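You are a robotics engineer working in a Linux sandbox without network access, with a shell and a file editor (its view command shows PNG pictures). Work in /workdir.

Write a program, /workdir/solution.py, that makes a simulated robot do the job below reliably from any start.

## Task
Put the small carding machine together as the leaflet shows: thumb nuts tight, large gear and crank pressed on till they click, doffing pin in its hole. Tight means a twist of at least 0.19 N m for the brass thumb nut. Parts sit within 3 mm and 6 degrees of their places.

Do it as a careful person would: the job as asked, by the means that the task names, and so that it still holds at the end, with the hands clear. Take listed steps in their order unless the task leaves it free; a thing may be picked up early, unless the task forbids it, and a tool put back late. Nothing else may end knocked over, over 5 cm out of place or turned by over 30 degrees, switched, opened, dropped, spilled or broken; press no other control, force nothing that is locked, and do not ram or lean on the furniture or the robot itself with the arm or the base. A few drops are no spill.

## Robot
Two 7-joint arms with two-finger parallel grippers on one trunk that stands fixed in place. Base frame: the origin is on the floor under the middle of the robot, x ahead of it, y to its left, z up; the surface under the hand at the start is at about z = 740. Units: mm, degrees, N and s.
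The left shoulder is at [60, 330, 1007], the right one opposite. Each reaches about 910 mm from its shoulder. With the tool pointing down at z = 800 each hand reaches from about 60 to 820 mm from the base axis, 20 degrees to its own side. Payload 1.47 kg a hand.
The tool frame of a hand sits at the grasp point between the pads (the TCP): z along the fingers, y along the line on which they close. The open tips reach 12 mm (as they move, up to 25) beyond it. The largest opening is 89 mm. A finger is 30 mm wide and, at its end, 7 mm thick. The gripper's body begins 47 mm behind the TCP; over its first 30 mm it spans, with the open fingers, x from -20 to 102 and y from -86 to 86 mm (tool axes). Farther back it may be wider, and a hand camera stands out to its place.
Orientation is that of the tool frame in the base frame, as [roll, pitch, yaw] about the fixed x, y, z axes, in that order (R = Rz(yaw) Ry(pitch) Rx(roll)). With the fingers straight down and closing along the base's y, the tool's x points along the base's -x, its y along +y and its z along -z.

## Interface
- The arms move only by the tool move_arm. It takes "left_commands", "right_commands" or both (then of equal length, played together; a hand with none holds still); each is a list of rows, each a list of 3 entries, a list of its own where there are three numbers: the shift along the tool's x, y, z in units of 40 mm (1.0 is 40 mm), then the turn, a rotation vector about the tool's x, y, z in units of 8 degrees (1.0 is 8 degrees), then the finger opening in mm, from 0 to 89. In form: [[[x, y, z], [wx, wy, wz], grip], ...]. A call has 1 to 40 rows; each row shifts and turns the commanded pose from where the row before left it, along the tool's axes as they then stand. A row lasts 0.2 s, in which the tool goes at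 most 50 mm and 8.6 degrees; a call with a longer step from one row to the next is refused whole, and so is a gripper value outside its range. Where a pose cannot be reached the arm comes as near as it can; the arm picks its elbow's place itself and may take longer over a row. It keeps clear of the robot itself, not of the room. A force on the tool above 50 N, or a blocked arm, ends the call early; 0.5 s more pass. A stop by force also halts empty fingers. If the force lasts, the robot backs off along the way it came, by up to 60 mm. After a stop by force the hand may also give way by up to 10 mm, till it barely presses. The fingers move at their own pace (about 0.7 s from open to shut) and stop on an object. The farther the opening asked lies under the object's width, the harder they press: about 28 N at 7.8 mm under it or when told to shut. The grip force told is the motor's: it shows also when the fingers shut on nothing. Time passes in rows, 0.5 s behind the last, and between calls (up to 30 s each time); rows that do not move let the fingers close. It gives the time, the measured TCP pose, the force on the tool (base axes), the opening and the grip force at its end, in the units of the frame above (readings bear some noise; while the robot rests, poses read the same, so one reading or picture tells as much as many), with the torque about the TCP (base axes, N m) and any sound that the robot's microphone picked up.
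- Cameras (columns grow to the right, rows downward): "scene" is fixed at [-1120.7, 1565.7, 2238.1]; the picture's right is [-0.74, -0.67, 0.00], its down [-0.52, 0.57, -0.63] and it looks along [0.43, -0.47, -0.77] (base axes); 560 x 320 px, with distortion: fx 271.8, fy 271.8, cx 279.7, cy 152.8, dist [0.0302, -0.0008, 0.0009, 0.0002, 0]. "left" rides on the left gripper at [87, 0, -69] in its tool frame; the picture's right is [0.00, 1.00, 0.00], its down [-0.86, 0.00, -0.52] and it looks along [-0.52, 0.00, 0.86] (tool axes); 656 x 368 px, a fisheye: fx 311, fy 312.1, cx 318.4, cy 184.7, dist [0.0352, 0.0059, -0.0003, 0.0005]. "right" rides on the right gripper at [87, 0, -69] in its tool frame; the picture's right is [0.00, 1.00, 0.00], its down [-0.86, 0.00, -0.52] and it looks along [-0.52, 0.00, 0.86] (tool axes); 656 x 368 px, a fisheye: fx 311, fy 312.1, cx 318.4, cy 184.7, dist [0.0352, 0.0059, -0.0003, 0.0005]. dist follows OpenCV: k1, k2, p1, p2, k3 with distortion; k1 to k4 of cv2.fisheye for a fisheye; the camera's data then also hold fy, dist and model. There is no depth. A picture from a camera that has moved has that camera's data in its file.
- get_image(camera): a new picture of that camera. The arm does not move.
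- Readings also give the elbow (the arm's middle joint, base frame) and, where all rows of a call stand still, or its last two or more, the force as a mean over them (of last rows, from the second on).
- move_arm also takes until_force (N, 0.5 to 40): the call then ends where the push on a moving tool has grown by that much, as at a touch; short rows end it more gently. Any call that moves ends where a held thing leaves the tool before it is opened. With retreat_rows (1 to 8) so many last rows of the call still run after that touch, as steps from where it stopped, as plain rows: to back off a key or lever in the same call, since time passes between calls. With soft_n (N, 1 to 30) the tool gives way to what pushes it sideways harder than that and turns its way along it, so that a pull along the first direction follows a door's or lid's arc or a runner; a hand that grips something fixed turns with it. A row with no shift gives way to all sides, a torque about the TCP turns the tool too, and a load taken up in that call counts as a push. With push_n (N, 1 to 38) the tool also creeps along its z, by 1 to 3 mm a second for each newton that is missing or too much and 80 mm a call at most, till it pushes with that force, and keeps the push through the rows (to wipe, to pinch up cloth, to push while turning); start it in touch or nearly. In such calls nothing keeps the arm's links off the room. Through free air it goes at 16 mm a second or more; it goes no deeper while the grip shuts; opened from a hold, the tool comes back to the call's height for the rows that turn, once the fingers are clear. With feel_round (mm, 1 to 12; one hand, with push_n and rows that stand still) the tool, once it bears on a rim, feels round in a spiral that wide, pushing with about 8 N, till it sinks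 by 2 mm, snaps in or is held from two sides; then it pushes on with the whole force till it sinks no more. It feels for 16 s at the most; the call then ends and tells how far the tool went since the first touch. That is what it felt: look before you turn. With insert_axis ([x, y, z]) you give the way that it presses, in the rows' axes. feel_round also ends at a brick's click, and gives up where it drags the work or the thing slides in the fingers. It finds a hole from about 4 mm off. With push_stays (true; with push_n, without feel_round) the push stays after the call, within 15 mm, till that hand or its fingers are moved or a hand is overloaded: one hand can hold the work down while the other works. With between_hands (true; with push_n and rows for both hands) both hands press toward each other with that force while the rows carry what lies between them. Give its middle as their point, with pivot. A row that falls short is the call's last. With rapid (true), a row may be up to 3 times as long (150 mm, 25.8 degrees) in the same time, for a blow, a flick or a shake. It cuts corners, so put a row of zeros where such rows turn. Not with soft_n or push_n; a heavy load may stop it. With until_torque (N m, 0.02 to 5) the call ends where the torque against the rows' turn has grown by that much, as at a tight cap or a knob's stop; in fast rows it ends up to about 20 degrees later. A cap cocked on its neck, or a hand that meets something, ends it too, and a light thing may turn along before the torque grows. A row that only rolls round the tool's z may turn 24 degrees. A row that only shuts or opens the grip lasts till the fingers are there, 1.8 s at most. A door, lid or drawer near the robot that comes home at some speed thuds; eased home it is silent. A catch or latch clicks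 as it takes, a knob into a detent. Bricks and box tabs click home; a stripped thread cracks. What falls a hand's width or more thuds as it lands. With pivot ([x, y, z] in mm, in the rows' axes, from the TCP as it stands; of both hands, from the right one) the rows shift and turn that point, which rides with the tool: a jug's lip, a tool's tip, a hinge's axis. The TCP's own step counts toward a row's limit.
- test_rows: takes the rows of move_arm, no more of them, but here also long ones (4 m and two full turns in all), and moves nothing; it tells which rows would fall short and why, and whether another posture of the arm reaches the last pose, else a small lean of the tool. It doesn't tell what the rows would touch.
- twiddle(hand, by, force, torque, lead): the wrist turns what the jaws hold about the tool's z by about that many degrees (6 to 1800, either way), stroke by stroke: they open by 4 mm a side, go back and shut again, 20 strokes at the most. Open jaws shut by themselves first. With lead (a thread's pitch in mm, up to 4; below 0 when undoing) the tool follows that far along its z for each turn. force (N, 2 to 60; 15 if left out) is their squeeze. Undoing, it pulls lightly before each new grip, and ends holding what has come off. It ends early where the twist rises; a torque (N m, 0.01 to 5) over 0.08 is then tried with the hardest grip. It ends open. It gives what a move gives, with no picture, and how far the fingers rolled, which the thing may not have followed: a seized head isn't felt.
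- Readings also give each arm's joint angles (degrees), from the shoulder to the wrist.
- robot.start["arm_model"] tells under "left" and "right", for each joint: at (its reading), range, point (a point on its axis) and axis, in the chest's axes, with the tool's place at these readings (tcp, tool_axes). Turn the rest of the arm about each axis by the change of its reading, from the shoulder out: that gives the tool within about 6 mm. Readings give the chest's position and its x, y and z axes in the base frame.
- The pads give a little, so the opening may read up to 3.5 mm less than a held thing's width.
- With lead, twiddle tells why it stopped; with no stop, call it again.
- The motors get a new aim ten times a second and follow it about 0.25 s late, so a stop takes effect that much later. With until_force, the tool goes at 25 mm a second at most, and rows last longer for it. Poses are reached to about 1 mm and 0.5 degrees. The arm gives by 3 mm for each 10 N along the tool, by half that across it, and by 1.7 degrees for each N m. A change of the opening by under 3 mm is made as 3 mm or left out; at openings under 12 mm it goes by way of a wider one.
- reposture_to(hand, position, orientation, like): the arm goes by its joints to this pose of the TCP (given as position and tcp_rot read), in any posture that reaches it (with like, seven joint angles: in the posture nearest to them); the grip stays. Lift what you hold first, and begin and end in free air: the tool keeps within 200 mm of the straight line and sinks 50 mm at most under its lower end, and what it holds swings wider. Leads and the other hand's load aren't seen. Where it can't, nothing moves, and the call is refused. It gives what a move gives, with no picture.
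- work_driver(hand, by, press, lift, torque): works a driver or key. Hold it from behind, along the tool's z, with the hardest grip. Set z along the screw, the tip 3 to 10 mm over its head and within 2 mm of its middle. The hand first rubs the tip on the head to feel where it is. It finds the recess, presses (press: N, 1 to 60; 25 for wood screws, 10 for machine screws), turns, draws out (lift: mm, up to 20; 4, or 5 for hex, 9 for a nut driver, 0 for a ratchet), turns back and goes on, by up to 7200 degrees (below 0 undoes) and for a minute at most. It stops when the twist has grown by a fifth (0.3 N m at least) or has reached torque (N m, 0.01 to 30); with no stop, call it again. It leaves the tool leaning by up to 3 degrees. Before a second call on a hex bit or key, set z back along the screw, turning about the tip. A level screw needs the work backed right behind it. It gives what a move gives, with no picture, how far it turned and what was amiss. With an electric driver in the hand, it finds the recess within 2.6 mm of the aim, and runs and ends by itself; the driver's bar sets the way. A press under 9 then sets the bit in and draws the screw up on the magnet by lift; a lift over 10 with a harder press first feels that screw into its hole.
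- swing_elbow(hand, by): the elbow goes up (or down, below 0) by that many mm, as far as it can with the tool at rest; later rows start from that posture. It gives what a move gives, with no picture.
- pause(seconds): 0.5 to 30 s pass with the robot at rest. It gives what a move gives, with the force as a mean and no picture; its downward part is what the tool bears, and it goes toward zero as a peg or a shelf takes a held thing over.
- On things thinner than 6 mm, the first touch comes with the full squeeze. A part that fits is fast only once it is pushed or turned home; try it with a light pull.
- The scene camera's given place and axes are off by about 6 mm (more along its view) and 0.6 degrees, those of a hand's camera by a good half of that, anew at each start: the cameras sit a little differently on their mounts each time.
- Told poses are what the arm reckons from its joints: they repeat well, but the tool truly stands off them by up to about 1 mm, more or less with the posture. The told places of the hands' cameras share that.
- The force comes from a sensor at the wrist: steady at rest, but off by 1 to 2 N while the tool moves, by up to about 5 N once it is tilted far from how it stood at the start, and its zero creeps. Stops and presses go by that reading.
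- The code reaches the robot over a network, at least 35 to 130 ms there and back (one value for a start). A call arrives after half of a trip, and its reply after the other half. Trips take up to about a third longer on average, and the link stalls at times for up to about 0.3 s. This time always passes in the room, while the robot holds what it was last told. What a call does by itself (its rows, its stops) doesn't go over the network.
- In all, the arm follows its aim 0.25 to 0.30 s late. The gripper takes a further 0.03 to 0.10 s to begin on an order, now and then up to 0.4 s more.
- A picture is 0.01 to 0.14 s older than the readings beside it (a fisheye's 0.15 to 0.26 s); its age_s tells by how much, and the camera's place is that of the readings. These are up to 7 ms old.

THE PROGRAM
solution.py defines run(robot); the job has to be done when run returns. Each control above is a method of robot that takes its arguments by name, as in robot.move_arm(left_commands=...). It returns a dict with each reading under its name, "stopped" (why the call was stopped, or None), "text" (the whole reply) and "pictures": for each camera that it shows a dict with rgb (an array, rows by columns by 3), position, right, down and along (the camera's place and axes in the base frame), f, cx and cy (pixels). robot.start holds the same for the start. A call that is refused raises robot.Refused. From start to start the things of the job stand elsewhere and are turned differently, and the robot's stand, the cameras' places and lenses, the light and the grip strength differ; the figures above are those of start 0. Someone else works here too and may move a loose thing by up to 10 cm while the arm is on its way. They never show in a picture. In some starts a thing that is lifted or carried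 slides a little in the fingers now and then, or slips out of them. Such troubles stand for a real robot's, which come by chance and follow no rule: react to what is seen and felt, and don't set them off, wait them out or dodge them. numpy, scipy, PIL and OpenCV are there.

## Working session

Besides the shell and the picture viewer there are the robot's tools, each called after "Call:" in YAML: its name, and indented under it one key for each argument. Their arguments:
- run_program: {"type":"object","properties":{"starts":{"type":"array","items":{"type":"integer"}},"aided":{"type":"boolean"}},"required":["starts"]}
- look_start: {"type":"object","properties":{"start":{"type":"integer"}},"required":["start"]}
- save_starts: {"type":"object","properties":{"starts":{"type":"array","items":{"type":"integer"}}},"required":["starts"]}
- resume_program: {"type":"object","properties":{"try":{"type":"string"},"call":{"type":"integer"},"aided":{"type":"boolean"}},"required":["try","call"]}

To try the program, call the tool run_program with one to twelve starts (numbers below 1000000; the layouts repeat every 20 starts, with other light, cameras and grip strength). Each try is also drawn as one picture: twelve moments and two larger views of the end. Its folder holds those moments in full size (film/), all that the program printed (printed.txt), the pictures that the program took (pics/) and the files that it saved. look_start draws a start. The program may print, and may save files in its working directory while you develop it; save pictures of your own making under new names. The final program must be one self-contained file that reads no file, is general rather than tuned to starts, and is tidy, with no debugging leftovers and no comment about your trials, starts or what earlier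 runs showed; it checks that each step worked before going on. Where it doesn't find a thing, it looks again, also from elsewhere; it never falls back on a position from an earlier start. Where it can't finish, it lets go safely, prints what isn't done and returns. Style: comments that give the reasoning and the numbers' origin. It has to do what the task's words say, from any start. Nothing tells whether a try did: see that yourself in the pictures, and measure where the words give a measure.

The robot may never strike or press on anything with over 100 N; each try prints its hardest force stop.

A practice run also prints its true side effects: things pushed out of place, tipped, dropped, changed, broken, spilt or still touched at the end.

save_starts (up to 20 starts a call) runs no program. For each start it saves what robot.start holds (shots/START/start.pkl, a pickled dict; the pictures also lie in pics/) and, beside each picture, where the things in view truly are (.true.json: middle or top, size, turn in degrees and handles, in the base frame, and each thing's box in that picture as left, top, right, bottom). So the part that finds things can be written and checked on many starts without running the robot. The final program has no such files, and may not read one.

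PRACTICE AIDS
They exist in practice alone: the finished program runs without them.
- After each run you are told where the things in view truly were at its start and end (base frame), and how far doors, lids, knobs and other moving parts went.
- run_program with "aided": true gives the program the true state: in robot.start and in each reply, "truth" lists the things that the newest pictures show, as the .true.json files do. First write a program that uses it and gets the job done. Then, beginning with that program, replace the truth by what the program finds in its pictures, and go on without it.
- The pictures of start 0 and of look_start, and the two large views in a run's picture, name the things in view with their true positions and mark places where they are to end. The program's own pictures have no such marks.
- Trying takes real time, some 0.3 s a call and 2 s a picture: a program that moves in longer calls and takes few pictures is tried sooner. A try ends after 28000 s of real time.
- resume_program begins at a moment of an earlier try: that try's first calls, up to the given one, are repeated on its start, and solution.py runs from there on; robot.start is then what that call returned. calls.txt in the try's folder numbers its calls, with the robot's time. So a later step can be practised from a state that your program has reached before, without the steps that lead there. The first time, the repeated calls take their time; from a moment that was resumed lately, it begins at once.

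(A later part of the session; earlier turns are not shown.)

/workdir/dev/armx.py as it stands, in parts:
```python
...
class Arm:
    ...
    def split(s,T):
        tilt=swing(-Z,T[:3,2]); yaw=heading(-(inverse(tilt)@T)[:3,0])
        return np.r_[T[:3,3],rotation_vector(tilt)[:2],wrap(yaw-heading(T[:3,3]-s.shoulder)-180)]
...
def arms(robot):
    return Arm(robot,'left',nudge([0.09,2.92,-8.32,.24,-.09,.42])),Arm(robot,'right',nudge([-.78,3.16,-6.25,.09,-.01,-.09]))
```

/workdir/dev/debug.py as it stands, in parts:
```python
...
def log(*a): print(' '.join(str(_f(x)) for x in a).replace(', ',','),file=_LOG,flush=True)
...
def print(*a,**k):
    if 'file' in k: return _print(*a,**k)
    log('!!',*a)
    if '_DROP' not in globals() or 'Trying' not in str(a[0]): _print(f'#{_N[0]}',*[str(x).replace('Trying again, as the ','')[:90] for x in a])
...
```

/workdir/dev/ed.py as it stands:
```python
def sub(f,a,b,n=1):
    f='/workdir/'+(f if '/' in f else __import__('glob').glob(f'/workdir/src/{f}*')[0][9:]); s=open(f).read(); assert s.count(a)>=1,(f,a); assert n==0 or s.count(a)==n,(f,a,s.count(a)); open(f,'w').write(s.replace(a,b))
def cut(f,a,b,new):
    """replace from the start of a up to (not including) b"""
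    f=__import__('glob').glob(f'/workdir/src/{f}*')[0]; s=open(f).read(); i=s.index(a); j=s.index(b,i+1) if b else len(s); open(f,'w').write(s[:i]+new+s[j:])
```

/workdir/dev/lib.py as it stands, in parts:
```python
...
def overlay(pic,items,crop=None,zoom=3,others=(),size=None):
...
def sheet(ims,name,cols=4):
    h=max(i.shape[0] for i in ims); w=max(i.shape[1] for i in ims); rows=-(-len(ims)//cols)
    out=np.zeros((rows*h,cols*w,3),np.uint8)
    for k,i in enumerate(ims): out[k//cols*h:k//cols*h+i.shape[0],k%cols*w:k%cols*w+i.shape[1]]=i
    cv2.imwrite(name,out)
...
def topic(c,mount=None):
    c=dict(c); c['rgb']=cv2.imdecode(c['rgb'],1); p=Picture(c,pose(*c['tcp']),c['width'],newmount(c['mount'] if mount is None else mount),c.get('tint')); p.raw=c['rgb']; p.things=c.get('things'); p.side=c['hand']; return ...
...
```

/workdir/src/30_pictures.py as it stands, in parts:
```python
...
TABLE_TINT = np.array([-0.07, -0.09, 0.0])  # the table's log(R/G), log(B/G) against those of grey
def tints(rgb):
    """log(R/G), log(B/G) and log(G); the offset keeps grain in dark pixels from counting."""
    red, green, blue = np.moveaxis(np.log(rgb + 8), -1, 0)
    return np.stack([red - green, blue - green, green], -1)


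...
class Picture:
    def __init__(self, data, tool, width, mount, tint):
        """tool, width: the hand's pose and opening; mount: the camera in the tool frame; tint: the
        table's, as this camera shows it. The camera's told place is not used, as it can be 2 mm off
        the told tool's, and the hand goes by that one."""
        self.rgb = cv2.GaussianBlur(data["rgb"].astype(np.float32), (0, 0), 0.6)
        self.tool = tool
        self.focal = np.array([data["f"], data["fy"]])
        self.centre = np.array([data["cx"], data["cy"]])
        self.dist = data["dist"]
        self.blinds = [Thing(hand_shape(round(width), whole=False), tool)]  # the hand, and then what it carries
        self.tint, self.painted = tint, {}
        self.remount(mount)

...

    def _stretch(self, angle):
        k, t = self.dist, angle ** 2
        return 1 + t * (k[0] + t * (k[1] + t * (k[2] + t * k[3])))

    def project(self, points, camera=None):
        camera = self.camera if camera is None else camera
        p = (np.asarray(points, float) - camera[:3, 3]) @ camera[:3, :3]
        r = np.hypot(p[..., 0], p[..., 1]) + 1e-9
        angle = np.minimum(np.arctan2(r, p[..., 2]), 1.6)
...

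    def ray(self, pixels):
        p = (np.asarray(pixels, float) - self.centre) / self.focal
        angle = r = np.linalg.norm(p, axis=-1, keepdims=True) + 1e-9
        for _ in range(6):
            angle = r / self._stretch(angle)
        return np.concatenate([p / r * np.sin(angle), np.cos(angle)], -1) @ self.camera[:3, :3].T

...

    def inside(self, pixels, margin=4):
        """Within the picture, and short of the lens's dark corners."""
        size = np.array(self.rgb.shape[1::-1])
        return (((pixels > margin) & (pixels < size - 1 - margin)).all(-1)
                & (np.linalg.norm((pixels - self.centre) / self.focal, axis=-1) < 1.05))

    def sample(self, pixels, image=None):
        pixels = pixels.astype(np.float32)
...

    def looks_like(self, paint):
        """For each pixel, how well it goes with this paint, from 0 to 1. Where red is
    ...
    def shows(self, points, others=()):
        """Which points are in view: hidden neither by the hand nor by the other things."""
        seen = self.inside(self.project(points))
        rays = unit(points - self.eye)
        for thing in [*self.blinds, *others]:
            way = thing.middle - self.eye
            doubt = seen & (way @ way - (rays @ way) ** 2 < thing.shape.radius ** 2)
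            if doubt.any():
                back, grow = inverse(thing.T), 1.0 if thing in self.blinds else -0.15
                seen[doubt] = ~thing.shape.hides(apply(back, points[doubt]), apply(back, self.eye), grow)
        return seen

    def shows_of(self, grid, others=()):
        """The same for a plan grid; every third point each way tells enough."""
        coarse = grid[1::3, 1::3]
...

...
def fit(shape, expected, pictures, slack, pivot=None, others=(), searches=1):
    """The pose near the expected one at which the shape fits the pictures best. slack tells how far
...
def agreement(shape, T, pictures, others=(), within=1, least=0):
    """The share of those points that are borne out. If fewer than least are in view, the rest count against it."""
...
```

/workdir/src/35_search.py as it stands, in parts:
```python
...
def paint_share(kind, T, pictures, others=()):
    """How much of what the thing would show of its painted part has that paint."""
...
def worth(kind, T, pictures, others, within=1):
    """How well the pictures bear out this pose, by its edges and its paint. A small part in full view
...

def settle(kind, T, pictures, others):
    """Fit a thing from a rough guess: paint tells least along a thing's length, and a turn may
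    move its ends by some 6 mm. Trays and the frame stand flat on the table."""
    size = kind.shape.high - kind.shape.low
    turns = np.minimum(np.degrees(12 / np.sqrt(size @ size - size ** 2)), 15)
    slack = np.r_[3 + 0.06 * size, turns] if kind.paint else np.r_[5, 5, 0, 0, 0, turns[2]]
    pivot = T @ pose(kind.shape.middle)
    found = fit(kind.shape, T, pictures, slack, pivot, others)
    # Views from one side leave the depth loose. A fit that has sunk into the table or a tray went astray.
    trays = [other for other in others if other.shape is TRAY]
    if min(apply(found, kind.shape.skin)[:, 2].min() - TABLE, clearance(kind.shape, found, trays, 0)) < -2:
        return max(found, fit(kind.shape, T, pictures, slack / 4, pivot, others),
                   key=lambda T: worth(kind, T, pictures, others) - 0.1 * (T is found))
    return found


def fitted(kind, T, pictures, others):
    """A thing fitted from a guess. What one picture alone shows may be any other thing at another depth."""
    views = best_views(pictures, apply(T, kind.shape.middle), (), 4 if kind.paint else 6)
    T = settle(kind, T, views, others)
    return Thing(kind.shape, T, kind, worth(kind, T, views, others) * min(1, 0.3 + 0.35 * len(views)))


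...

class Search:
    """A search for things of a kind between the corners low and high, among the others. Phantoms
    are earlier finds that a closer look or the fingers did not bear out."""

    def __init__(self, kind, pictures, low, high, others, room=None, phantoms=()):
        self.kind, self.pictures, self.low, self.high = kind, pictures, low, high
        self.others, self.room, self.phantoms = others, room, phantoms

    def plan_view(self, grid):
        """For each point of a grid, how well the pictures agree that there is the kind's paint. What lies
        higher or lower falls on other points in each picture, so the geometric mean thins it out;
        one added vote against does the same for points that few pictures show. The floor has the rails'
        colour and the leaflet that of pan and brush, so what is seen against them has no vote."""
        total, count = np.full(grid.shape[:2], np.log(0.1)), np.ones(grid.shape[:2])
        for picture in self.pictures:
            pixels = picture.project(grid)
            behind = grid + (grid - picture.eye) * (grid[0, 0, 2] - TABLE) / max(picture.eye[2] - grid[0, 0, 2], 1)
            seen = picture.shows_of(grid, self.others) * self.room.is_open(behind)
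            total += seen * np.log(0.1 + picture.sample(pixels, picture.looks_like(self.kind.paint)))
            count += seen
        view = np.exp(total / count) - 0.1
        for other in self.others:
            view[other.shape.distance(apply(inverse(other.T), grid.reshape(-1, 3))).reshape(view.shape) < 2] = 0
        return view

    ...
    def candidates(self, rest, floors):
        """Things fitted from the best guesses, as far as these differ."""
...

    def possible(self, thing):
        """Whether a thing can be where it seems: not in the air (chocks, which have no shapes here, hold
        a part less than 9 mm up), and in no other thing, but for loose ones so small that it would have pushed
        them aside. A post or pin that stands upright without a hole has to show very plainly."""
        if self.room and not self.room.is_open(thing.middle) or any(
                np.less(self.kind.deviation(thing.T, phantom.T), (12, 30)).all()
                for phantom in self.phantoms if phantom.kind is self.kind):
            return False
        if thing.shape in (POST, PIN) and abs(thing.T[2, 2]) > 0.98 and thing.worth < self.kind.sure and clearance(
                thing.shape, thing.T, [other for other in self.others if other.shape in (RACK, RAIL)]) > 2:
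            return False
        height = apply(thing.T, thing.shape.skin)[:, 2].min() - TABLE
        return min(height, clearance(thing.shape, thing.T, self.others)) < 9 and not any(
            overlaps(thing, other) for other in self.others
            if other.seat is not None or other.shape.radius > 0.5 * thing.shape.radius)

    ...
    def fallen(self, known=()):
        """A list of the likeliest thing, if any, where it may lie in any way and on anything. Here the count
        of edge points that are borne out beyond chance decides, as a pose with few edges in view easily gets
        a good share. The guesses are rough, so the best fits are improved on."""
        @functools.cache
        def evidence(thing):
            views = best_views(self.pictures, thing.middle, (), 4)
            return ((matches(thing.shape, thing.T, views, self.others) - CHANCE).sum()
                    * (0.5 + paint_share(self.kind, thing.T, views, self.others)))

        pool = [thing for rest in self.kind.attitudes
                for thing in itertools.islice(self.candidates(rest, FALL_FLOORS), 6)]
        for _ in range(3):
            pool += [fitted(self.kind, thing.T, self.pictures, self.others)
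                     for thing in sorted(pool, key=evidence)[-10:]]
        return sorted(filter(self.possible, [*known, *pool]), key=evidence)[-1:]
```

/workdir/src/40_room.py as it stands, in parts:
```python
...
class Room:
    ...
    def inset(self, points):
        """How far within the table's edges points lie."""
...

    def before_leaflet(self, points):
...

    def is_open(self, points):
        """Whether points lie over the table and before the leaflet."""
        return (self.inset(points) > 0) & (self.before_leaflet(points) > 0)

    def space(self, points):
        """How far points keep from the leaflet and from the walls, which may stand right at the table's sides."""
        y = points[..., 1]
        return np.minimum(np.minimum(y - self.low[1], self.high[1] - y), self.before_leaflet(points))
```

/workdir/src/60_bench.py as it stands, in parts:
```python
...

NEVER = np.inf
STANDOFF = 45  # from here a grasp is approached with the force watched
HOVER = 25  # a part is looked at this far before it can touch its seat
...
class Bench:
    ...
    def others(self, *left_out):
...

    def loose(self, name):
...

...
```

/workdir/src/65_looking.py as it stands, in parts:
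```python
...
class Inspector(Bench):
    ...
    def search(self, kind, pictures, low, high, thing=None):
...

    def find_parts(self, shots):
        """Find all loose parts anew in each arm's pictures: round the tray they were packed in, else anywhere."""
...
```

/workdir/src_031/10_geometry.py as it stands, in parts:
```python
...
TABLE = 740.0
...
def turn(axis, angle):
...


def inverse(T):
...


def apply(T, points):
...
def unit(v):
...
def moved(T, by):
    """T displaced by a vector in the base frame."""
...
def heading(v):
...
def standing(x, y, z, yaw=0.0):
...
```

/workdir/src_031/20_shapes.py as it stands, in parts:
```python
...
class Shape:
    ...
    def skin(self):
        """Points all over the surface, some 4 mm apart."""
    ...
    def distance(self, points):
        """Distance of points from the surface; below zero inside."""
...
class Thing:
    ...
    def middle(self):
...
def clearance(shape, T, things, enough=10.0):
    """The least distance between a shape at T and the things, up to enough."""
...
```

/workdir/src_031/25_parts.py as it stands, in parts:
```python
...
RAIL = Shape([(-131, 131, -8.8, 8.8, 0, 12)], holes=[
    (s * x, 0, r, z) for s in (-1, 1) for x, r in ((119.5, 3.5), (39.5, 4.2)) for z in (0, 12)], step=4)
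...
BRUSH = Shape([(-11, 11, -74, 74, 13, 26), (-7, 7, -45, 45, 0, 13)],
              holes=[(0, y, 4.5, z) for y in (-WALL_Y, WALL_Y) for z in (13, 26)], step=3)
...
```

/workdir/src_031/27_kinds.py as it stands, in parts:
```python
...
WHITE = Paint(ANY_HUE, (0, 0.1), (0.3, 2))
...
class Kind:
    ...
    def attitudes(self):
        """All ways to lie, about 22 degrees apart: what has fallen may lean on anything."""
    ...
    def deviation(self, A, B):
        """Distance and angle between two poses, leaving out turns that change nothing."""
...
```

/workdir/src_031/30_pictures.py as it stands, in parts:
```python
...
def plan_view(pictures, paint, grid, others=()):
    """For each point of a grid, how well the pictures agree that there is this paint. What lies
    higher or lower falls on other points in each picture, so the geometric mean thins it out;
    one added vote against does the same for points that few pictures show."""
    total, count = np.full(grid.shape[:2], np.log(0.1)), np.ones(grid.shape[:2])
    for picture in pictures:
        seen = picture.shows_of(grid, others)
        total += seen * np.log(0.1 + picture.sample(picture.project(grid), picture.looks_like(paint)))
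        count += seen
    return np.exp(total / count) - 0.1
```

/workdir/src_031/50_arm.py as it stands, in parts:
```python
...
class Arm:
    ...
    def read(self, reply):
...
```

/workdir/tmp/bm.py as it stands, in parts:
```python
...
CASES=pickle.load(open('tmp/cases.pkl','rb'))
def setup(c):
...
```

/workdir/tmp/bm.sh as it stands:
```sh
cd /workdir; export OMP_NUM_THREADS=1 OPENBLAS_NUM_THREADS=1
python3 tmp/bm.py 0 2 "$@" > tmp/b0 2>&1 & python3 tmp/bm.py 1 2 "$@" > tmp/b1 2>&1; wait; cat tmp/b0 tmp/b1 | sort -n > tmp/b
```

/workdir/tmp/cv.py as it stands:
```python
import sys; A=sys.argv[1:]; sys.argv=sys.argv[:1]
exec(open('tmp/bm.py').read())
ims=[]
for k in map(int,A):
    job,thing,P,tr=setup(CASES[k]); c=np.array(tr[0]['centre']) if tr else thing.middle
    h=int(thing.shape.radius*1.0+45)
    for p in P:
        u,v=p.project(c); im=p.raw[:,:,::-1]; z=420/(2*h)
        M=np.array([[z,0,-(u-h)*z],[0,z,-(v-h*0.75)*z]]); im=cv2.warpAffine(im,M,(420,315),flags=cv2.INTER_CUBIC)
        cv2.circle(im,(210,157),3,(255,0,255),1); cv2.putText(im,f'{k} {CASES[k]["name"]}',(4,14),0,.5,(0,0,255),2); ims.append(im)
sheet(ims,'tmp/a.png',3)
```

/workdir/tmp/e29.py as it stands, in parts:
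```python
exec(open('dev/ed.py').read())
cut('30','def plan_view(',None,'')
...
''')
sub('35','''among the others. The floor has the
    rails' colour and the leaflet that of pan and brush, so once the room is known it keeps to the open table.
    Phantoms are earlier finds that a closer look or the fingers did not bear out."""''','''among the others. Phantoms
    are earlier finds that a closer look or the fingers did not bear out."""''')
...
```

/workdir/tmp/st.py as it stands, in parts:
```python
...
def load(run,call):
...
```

View /workdir/tmp/a.png

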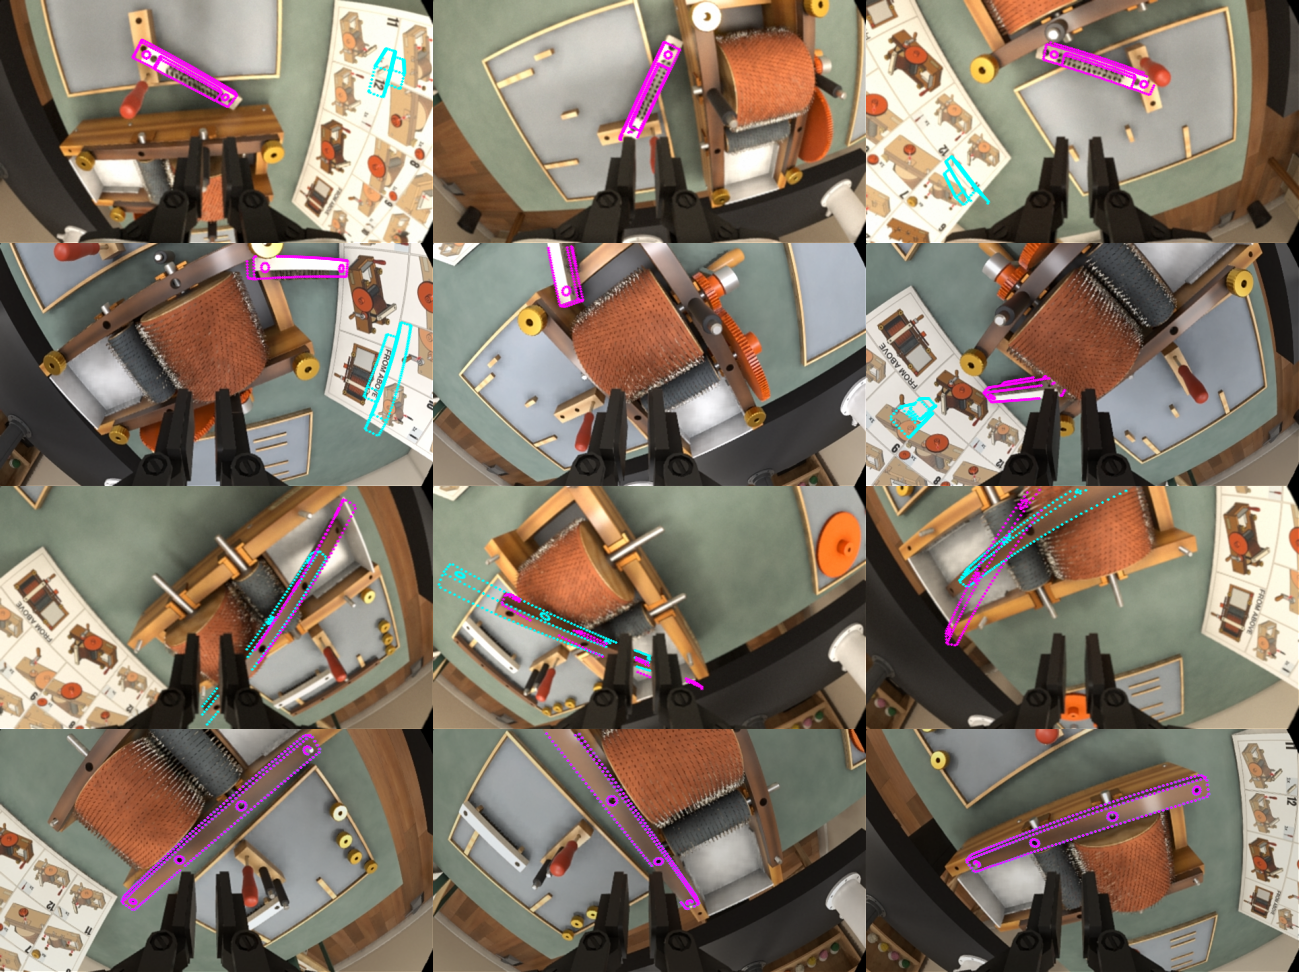

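```bash
cd /workdir && cat > tmp/e30.py <<'E'
exec(open('dev/ed.py').read())
sub('35','''def settle(kind, T, pictures, others):''','''def settle(kind, T, pictures, others, roughness=1):''')
sub('35','''    found = fit(kind.shape, T, pictures, slack, pivot, others)
''','''    found = fit(kind.shape, T, pictures, slack * roughness, pivot, others)
''')
sub('35','''def fitted(kind, T, pictures, others):''','''def fitted(kind, T, pictures, others, roughness=1):''')
sub('35','''    T = settle(kind, T, views, others)''','''    T = settle(kind, T, views, others, roughness)''')
sub('35','''        for _ in range(3):
            pool += [fitted(self.kind, thing.T, self.pictures, self.others)
                     for thing in sorted(pool, key=evidence)[-10:]]
''','''        for roughness in 2, 1, 2, 1:
            pool.sort(key=evidence)
            best = {*pool[-8:], *itertools.islice(filter(self.possible, pool[::-1]), 6)}
            pool += [fitted(self.kind, thing.T, self.pictures, self.others, roughness) for thing in pool if thing in best]
''')
E
python3 tmp/e30.py; (bash tmp/bm.sh 7 20 21 23 27 30 33 55 56 62 1 31 47 36; cut -c1-190 tmp/b)
cat > tmp/t1.py <<'E'
import sys; sys.argv=sys.argv[:1]
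exec(open('tmp/bm.py').read())
np.set_printoptions(precision=2,suppress=True,linewidth=200)
job,thing,P,tr=setup(CASES[7])
T=standing(544,195,772,0)
for p in P:
    for s in (-55,-50,50,55):
        d=np.array([np.cos(np.radians(-35)),np.sin(np.radians(-35)),0])
    t=tints(p.rgb)-(p.tint-TABLE_TINT)
    u,v=p.project(np.array([544,195,772.])).astype(int); w=t[v-50:v+50,u-50:u+50].reshape(-1,3); w=w[w[:,2]>0.3]
    sat=np.hypot(w[:,0],w[:,1]); w=w[sat<0.3]; print(len(w),np.percentile(np.hypot(w[:,0],w[:,1]),[10,30,50,70]),np.median(w,0))
E
python3 tmp/t1.py
```

```text
1 300 rail OK  e 0 w 0.59 20s [522. 377. 759.] [([522.0, 377.0, 759.0], 0, 42)]
7 300 brush BAD e 190 w 0.42 55s [720. 257. 807.] [([544.0, 195.0, 772.0], 169, 21)]
20 303 post OK  e 1 w 0.51 6s [483. 164. 774.] [([483.0, 164.0, 775.0], 0, 17)]
21 303 brush BAD e 20 w 0.41 51s [641.  98. 789.] [([629.0, 102.0, 774.0], 91, 132)]
23 304 block BAD e 82 w 0.43 62s [477. 142. 768.] [([548.0, 104.0, 781.0], 0, 104), ([469.0, 227.0, 757.0], 0, 243)]
27 304 rail OK  e 1 w 0.70 34s [545.  -2. 841.] [([544.0, -1.0, 841.0], 5, 3)]
30 306 rail BAD e 56 w 0.42 20s [504. 107. 801.] [([505.0, 119.0, 746.0], 0, 120)]
31 306 rail OK  e 1 w 0.57 21s [579. 379. 758.] [([580.0, 379.0, 758.0], 3, 43), ([505.0, 119.0, 746.0], 0, 228)]
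33 307 rail OK  e 0 w 0.73 28s [481.  88. 849.] [([481.0, 88.0, 849.0], 23, 79)]
36 312 rail OK  e 1 w 0.66 19s [599. 274. 758.] [([599.0, 273.0, 759.0], 180, 112)]
47 314 brush OK  e 2 w 0.62 41s [568. 333. 759.] [([567.0, 332.0, 760.0], 0, 47)]
55 316 post BAD e 341 w 0.47 7s [549. -46. 854.] [([549.0, 280.0, 753.0], 90, 194)]
56 316 pin BAD e 8 w 0.44 14s [626.  98. 753.] [([629.0, 93.0, 747.0], 86, 60)]
62 319 rail BAD e 8 w 0.61 19s [453. 490. 759.] [([445.0, 488.0, 759.0], 0, 120)]
321 [0.03 0.04 0.05 0.07] [-0.02 -0.04  0.43]
359 [0.04 0.06 0.07 0.09] [ 0.02 -0.06  0.39]
40 [0.02 0.03 0.05 0.08] [ 0.02 -0.03  0.34]
```

```bash
cd /workdir && cat > tmp/e31.py <<'E'
exec(open('dev/ed.py').read())
sub('35','''class Search:''','''def supported(thing, others):
    """Whether a thing bears on something to all sides of its middle. Chocks, which have no shapes here,
    hold a part less than 9 mm up."""
    points = apply(thing.T, thing.shape.skin[::1 + len(thing.shape.skin) // 600])
    gaps = np.min([points[:, 2] - TABLE] + [
        other.shape.distance(apply(inverse(other.T), points)) for other in others
        if np.linalg.norm(thing.middle - other.middle) < thing.shape.radius + other.shape.radius + 9], 0)
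    sides = np.array([turn(Z, yaw)[:3, 0] for yaw in range(0, 360, 20)])
    return ((points[gaps < 9] - thing.middle) @ sides.T).min(0, initial=NEVER).max() < 0.25 * thing.shape.radius


class Search:''')
cut('35','''        """Whether a thing can be where it seems''','''        if self.room and not''','''        """Whether a thing can be where it seems: borne up, and in no other thing, but for loose ones so small
        that it would have pushed them aside. A post or pin that stands upright without a hole has to show plainly."""
''')
sub('35','''        height = apply(thing.T, thing.shape.skin)[:, 2].min() - TABLE
        return min(height, clearance(thing.shape, thing.T, self.others)) < 9 and not any(''','''        return supported(thing, self.others) and not any(''')
sub('60','NEVER = np.inf\n','')
E
python3 tmp/e31.py; sed -n 1,40p src/10_geometry.py
```

```text
"""Put the small carding machine together, in the leaflet's order.

The parts' sizes are known, so each is found by fitting its edges to the hand cameras' pictures, after
the cameras have been calibrated on the trays and the frame. Both hands bring the frame to where all of its
seats are in reach. Each part is then looked at closely, gripped (anew, if it lies badly), looked at in the
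fingers, brought home by feel and checked in its seat. A step that goes wrong is undone and tried again."""
import collections
import contextlib
import copy
import functools
import itertools
import re

import cv2
import numpy as np
from scipy import ndimage
from scipy.spatial.transform import Rotation

# ----------------------------------------------------------------------------
# Poses are 4 x 4 matrices in mm; angles are in degrees.
# ----------------------------------------------------------------------------

X, Y, Z = np.eye(3)
TABLE = 740.0


def pose(place=(0, 0, 0), axes=None):
    T = np.eye(4)
    T[:3, 3] = place
    if axes is not None:
        T[:3, :3] = axes
    return T


def shift(x=0.0, y=0.0, z=0.0):
    return pose((x, y, z))


def turn(axis, angle):
    return pose(axes=cv2.Rodrigues(np.radians(angle) * np.asarray(axis, float))[0])
```

```bash
cd /workdir && python3 - <<'E'
exec(open('dev/ed.py').read())
sub('10','TABLE = 740.0\n','TABLE = 740.0\nNEVER = np.inf\n')
E
cat > tmp/sv.py <<'E'
"""sv.py PART NPARTS: find_parts on the surveys of earlier runs, against their first state"""
exec(open('tmp/st.py').read())
R=sorted(glob.glob('runs/029_*')+glob.glob('runs/031_*')+glob.glob('runs/028_*'))
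for d in R[int(sys.argv[1])::int(sys.argv[2])]:
    f=open(d+'/pics.stream','rb'); C=[pickle.load(f) for _ in range(20)]
    call=min(int(x.split('_')[-1][:-4]) for x in glob.glob(d+'/state_*'))
    job=load(d[5:],call); old=job.things[3:]; shots={}
    for a in job.arms:
        shots[a]=[topic(c,a.mount) for c in C if c['hand']==a.side]
        for p in shots[a]: p.tint=a.tint
    t0=time.time(); job.find_parts(shots); out=[]
    for o in old:
        e=min([o.kind.deviation(o.T,t.T) for t in job.things if t.kind is o.kind],default=(999,0))
        if e[0]>3 or e[1]>12: out.append(f'{o.kind.name} {e[0]:.0f} {e[1]:.0f} (was {o.middle.round()} w{o.worth:.2f})')
    print(d[5:],len(old),len(job.things)-3,f'{time.time()-t0:.0f}s',*out,flush=True)
E
export OMP_NUM_THREADS=1 OPENBLAS_NUM_THREADS=1; (python3 tmp/sv.py 0 2 > tmp/s0 2>&1 & python3 tmp/sv.py 1 2 > tmp/s1 2>&1; wait; sort tmp/s0 tmp/s1)
```

```text
028_start162 21 21 12s
028_start163 21 21 22s
028_start164 21 21 24s
028_start165 21 21 21s
028_start166 21 21 15s
028_start167 21 21 14s
028_start168 21 21 17s
028_start169 21 21 13s
028_start170 21 21 27s rail 12 82 (was [279. 268. 746.] w0.65)
028_start171 21 21 19s
028_start172 21 21 14s
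028_start176 21 21 16s
029_start180 21 21 12s
029_start182 21 21 12s
029_start184 21 21 12s
029_start185 21 21 17s
029_start188 21 21 18s
029_start193 21 21 21s
029_start194 21 21 18s
029_start195 21 21 12s
029_start196 21 21 14s
029_start197 21 21 12s
029_start198 21 21 11s
029_start199 21 21 11s
031_start300 21 21 29s
031_start302 21 21 12s
031_start303 21 21 14s
031_start304 21 21 14s
031_start306 21 21 12s
031_start307 21 21 20s
031_start311 21 21 11s
031_start312 21 21 13s
031_start314 21 21 21s
031_start316 21 21 20s
031_start318 21 21 20s
031_start319 21 21 24s
```

```bash
cd /workdir && cat > tmp/t2.py <<'E'
exec(open('tmp/st.py').read())
np.set_printoptions(precision=2,suppress=True,linewidth=200)
d='runs/028_start170'
f=open(d+'/pics.stream','rb'); C=[pickle.load(f) for _ in range(20)]
call=min(int(x.split('_')[-1][:-4]) for x in glob.glob(d+'/state_*'))
job=load(d[5:],call); old=job.things[3:]; shots={}
for a in job.arms:
    shots[a]=[topic(c,a.mount) for c in C if c['hand']==a.side]
    for p in shots[a]: p.tint=a.tint
rails=job.loose('rail'); print(job.room.low,[(t.middle,t.T[:3,2],heading(t.T[:3,0]),supported(t,job.others(t))) for t in rails])
job.find_parts(shots); print([(t.middle,t.T[:3,2],t.worth) for t in job.loose('rail')])
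P=shots[job.arms[0]]
sheet([overlay(p,[(RAIL,t.T) for t in rails[-1:]+job.loose('rail')[-1:]],crop=(0,0,656,368),zoom=1.0) for p in P[6:10]],'tmp/a.png',2)
E
python3 tmp/t2.py
```

```text
[ 280. -575.] [(array([279.44, 268.31, 745.55]), array([ 0.05, -0.  ,  1.  ]), np.float64(90.54757653715144), np.True_), (array([534.34, 457.76, 758.51]), array([ 0.  , -0.02,  1.  ]), np.float64(20.012507879852), np.True_)]
[(array([534.34, 457.76, 758.51]), array([ 0.  , -0.02,  1.  ]), np.float64(0.6305802949218967)), (array([285.69, 267.19, 755.72]), array([ 1.  , -0.01,  0.09]), np.float64(0.4458502153986208))]
```

View /workdir/tmp/a.png

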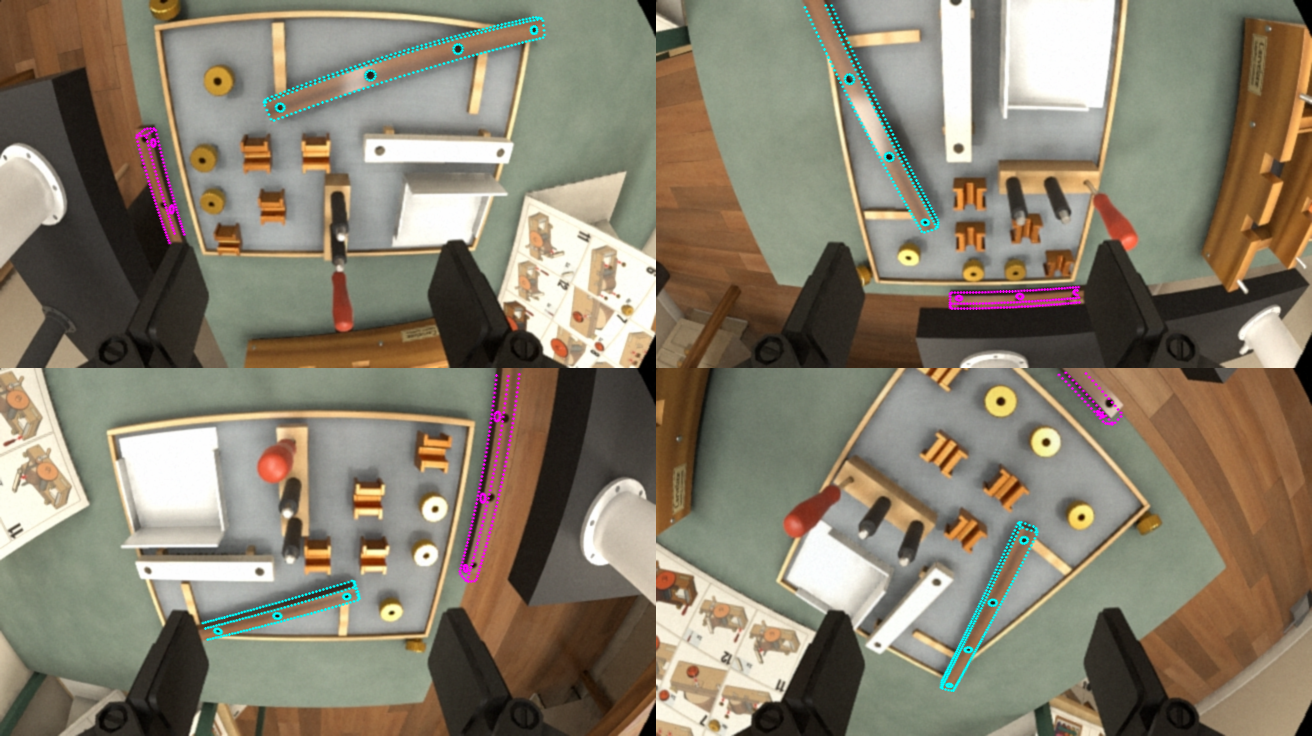

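```bash
cd /workdir && python3 - <<'E'
exec(open('dev/ed.py').read())
cut('40','    def is_open(','    def space(','''    def is_open(self, points):
        """Whether points lie before the leaflet and over the table, whose green shows up to 10 mm short of its edge."""
        return (self.inset(points) > -12) & (self.before_leaflet(points) > 0)

''')
E
python3 tmp/t2.py; bash tmp/bm.sh 7 21 23 27 30 33 55 20 24 3; cut -c1-190 tmp/b; python3 tmp/cv.py 23 55 7
```

```text
[ 280. -575.] [(array([279.44, 268.31, 745.55]), array([ 0.05, -0.  ,  1.  ]), np.float64(90.54757653715144), np.True_), (array([534.34, 457.76, 758.51]), array([ 0.  , -0.02,  1.  ]), np.float64(20.012507879852), np.True_)]
[(array([279.34, 268.31, 745.52]), array([ 0.06, -0.  ,  1.  ]), np.float64(0.7071414065861689)), (array([534.34, 457.76, 758.51]), array([ 0.  , -0.02,  1.  ]), np.float64(0.6305802949218967))]
3 300 nut --  e -1 w 0.50 8s  []
7 300 brush BAD e 200 w 0.44 57s [742. 168. 763.] [([544.0, 195.0, 772.0], 169, 21)]
20 303 post OK  e 1 w 0.51 6s [483. 164. 774.] [([483.0, 164.0, 775.0], 0, 17)]
21 303 brush OK  e 4 w 0.46 52s [628. 100. 778.] [([629.0, 102.0, 774.0], 91, 132)]
23 304 block BAD e 82 w 0.43 59s [477. 142. 768.] [([548.0, 104.0, 781.0], 0, 104), ([469.0, 227.0, 757.0], 0, 243)]
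24 304 block ??  e -1 w 0.50 43s [594. -72. 757.] []
27 304 rail OK  e 1 w 0.70 31s [545.  -2. 841.] [([544.0, -1.0, 841.0], 5, 3)]
30 306 rail BAD e 56 w 0.42 22s [504. 107. 801.] [([505.0, 119.0, 746.0], 0, 120)]
33 307 rail OK  e 0 w 0.73 28s [481.  88. 849.] [([481.0, 88.0, 849.0], 23, 79)]
55 316 post BAD e 341 w 0.47 7s [549. -46. 854.] [([549.0, 280.0, 753.0], 90, 194)]
```

View /workdir/tmp/a.png

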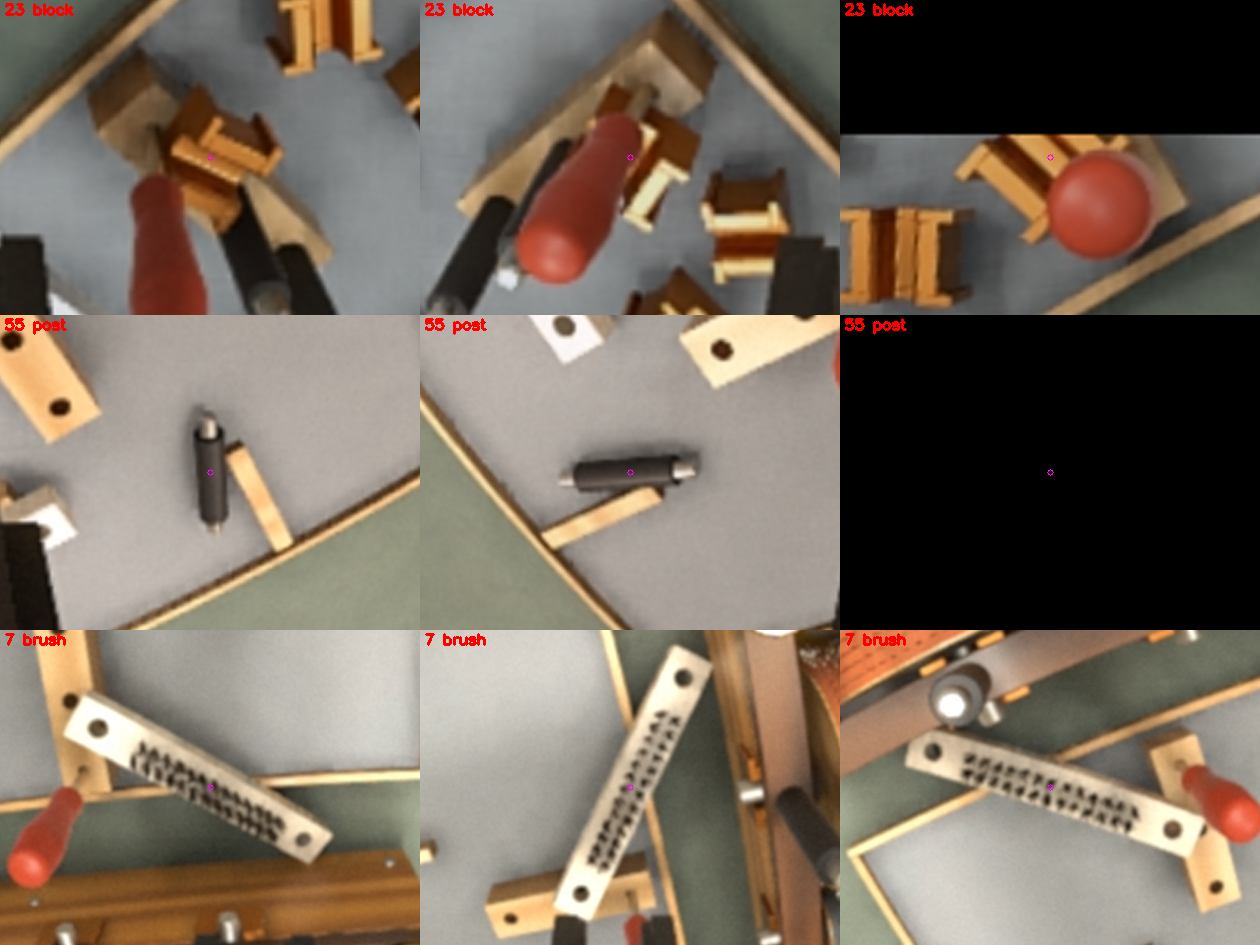

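```bash
cd /workdir && cat > tmp/e32.py <<'E'
exec(open('dev/ed.py').read())
sub('30','''        self.tint, self.painted = tint, {}
''','''        self.tint, self.painted, self.room = tint, {}, None
''')
sub('30','''    def _stretch(self, angle):''','''    def confined(self, room):
        """The same picture, but blind to what is seen against the floor or the leaflet."""
        picture = copy.copy(self)
        picture.room = room
        return picture

    def _stretch(self, angle):''')
sub('30','''        rays = unit(points - self.eye)
''','''        rays = unit(points - self.eye)
        if self.room:
            seen &= self.room.is_open(self.eye + rays * (TABLE - self.eye[2]) / np.minimum(rays[:, 2:], -1e-3))
''')
sub('35','''one added vote against does the same for points that few pictures show. The floor has the rails'
        colour and the leaflet that of pan and brush, so what is seen against them has no vote."""''','''one added vote against does the same for points that few pictures show."""''')
cut('35','''            pixels = picture.project(grid)''','''            count += seen''','''            seen = picture.shows_of(grid, self.others)
            total += seen * np.log(0.1 + picture.sample(picture.project(grid), picture.looks_like(self.kind.paint)))
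''')
sub('35','''among the others. Phantoms
    are earlier finds that a closer look or the fingers did not bear out."""''','''among the others. The floor has
    the rails' colour and the leaflet that of pan and brush, so once the room is known, it keeps to the open
    table. Phantoms are earlier finds that a closer look or the fingers did not bear out."""''')
sub('35','''        self.kind, self.pictures, self.low, self.high = kind, pictures, low, high
        self.others, self.room, self.phantoms = others, room, phantoms
''','''        self.kind, self.low, self.high, self.others, self.room = kind, low, high, others, room
        self.pictures = [picture.confined(room) for picture in pictures]
        self.phantoms = [phantom.T for phantom in phantoms if phantom.kind is kind]
''')
sub('35','''                np.less(self.kind.deviation(thing.T, phantom.T), (12, 30)).all()
                for phantom in self.phantoms if phantom.kind is self.kind):''','''                np.less(self.kind.deviation(thing.T, T), (12, 30)).all() for T in self.phantoms):''')
E
python3 tmp/e32.py; grep -n "at_height\|\.ray(" src/*.py; python3 tmp/t2.py;  bash tmp/bm.sh 7 21 27 30 33 47 40 15; cut -c1-190 tmp/b;  python3 tmp/cd.py 7 | head -12
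```

```text
src/30_pictures.py:72:    def at_height(self, pixels, z):
src/30_pictures.py:73:        ray = self.ray(pixels)
[ 280. -575.] [(array([279.44, 268.31, 745.55]), array([ 0.05, -0.  ,  1.  ]), np.float64(90.54757653715144), np.True_), (array([534.34, 457.76, 758.51]), array([ 0.  , -0.02,  1.  ]), np.float64(20.012507879852), np.True_)]
[(array([279.45, 268.29, 745.79]), array([ 0.07, -0.  ,  1.  ]), np.float64(0.6499016524447264)), (array([534.34, 457.76, 758.51]), array([ 0.  , -0.02,  1.  ]), np.float64(0.6305802949218967))]
7 300 brush --  e 28 w 0.50 41s  [([544.0, 195.0, 772.0], 169, 21)]
15 303 pan OK  e 1 w 0.65 87s [399.  71. 833.] [([399.0, 72.0, 832.0], 23, 58)]
21 303 brush BAD e 25 w 0.58 37s [652. 109. 782.] [([629.0, 102.0, 774.0], 91, 132)]
27 304 rail OK  e 1 w 0.70 26s [545.  -2. 841.] [([544.0, -1.0, 841.0], 5, 3)]
30 306 rail --  e 120 w 0.50 18s  [([505.0, 119.0, 746.0], 0, 120)]
33 307 rail --  e 130 w 0.50 25s  [([481.0, 88.0, 849.0], 23, 79)]
40 314 pan OK  e 1 w 0.66 92s [596. 247. 767.] [([595.0, 247.0, 767.0], 0, 29)]
47 314 brush OK  e 2 w 0.62 34s [568. 333. 759.] [([567.0, 332.0, 760.0], 0, 47)]
7 [ 275. -625.] [1095.  630.] foot [750. 750. 745.]
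50 attitudes
0 2 2 [535. 202. 773.] [ 0.05  0.19 -0.98] e 12 w 0.27 ev 131 paint 0.17 True
1 1 3 [718. 162. 783.] [-0.81 -0.06  0.58] e 178 w 0.32 ev 56 paint 0.82 False
2 2 0 [650. 260. 753.] [-0.08  0.02 -1.  ] e 126 w 0.28 ev 87 paint 0.27 False
3 20 0 [394. 108. 797.] [ 0.9  -0.31  0.29] e 176 w 0.47 ev 62 paint 0.48 False
4 21 3 [412. 109. 801.] [ 0.77 -0.56  0.31] e 160 w 0.41 ev 57 paint 0.52 False
5 48 1 [646. 241. 759.] [ 0.42 -0.01 -0.91] e 112 w 0.22 ev 93 paint 0.07 False
```

```bash
cd /workdir && grep -n "at_height\|\.ray(" dev/*.py tmp/p.py tmp/w.py tmp/bm.py | head -5; cat > tmp/e33.py <<'E'
exec(open('dev/ed.py').read())
cut('30','    def ray(self, pixels):','    def inside(','''    def behind(self, points):
        """The places in the table's plane that points are seen against."""
        rays = points - self.eye
        return self.eye + rays * (TABLE - self.eye[2]) / np.minimum(rays[..., 2:], -1)

''')
sub('30','''            seen &= self.room.is_open(self.eye + rays * (TABLE - self.eye[2]) / np.minimum(rays[:, 2:], -1e-3))
''','''            seen &= self.room.before_leaflet(self.behind(points)) > 0
''')
sub('30','''but blind to what is seen against the floor or the leaflet."""''','''but blind to what is seen against the leaflet, whose print has edges everywhere."""''')
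sub('35','''            seen = picture.shows_of(grid, self.others)
''','''            seen = picture.shows_of(grid, self.others) * self.room.is_open(picture.behind(grid))
''')
E
python3 tmp/e33.py; cat > tmp/t3.py <<'E'
import sys; A=sys.argv[1:]; sys.argv=sys.argv[:1]
exec(open('tmp/bm.py').read())
np.set_printoptions(precision=2,suppress=True,linewidth=200)
ims=[]
for k in map(int,A):
    job,thing,P,tr=setup(CASES[k]); m=thing.middle[:2]; S=job.search(thing.kind,P,m-170,m+170,thing)
    for t in S.fallen():
        print(k,t.middle,t.T[2,:3],'e',np.linalg.norm(t.middle-tr[0]['centre']).round(),'w %.2f edges %.2f paint %.2f'%(t.worth,agreement(t.shape,t.T,P,S.others),paint_share(t.kind,t.T,P,S.others)),flush=True)
E
export OMP_NUM_THREADS=1 OPENBLAS_NUM_THREADS=1; python3 tmp/t3.py 7 21 47 30 > tmp/b0 & python3 tmp/t3.py 33 27 23 55 20 > tmp/b1; wait; cat tmp/b0 tmp/b1
```

```text
7 [536.02 201.17 773.48] [ 0.04  0.19 -0.98] e 10.0 w 0.28 edges 0.49 paint 0.17
21 [655.35 108.24 781.22] [0.95 0.32 0.03] e 28.0 w 0.57 edges 0.52 paint 0.52
47 [568.39 333.04 759.08] [ 0.04 -0.    1.  ] e 2.0 w 0.62 edges 0.76 paint 0.63
30 [503.77 106.77 800.84] [0.01 0.79 0.62] e 56.0 w 0.42 edges 0.56 paint 0.21
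33 [481.49  87.99 849.08] [ 0.38  0.06 -0.92] e 0.0 w 0.73 edges 0.78 paint 0.87
27 [544.64  -1.66 841.06] [-0.08  0.01  1.  ] e 1.0 w 0.70 edges 0.82 paint 0.72
23 [476.76 142.15 767.97] [ 0.02  0.59 -0.8 ] e 82.0 w 0.43 edges 0.46 paint 0.47
55 [548.61 -46.06 854.33] [-0.06  0.99  0.16] e 341.0 w 0.47 edges 0.56 paint 0.66
20 [483.09 163.53 773.88] [ 0.01 -0.02  1.  ] e 1.0 w 0.51 edges 0.56 paint 0.84
```

```bash
cd /workdir && cat > tmp/t4.py <<'E'
import sys; A=sys.argv[1:]; sys.argv=sys.argv[:1]
exec(open('tmp/bm.py').read())
np.set_printoptions(precision=2,suppress=True,linewidth=200)
job,thing,P,tr=setup(CASES[7]); k=thing.kind; others=job.others(thing); c=np.array(tr[0]['centre']); print(tr)
S=job.search(k,P,c[:2]-40,c[:2]+40,thing)
t=max(itertools.islice(S.candidates(k.attitudes[2],[3,15,28]),6),key=lambda t:agreement(BRUSH,t.T,P,others)); print(t.middle,t.worth,agreement(BRUSH,t.T,P,others))
T=moved(t.T,c-t.middle)
for _ in range(3): T=fit(BRUSH,T,P,np.array([2,2,2,3,3,3]),others=others)
print(apply(T,BRUSH.middle),agreement(BRUSH,T,P,others),paint_share(k,T,P,others),worth(k,T,P,others))
ims=[overlay(p,[(BRUSH,U)],size=420,others=others) for U in (t.T,T) for p in P]
for p in P:
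    u,v=p.project(c).astype(int); ims.append(cv2.cvtColor(cv2.resize(np.uint8(255*p.looks_like(WHITE)[max(v-90,0):v+90,u-90:u+90]),(420,420)),cv2.COLOR_GRAY2BGR))
sheet(ims,'tmp/a.png',3)
E
python3 tmp/t4.py
```

```text
[{'name': 'small packing brush', 'centre': [544.0, 195.0, 772.0], 'size': [22.0, 148.0, 26.0], 'yaw': 51.0, 'tilt': 169, 'foot_top_z': [745.0, 799.0]}]
[576.3  178.82 775.8 ] 0.16942550833425643 0.3130274016057285
[542.4  196.72 768.98] 0.37448398880999056 0.11598343876670238 0.2089589647976223
```

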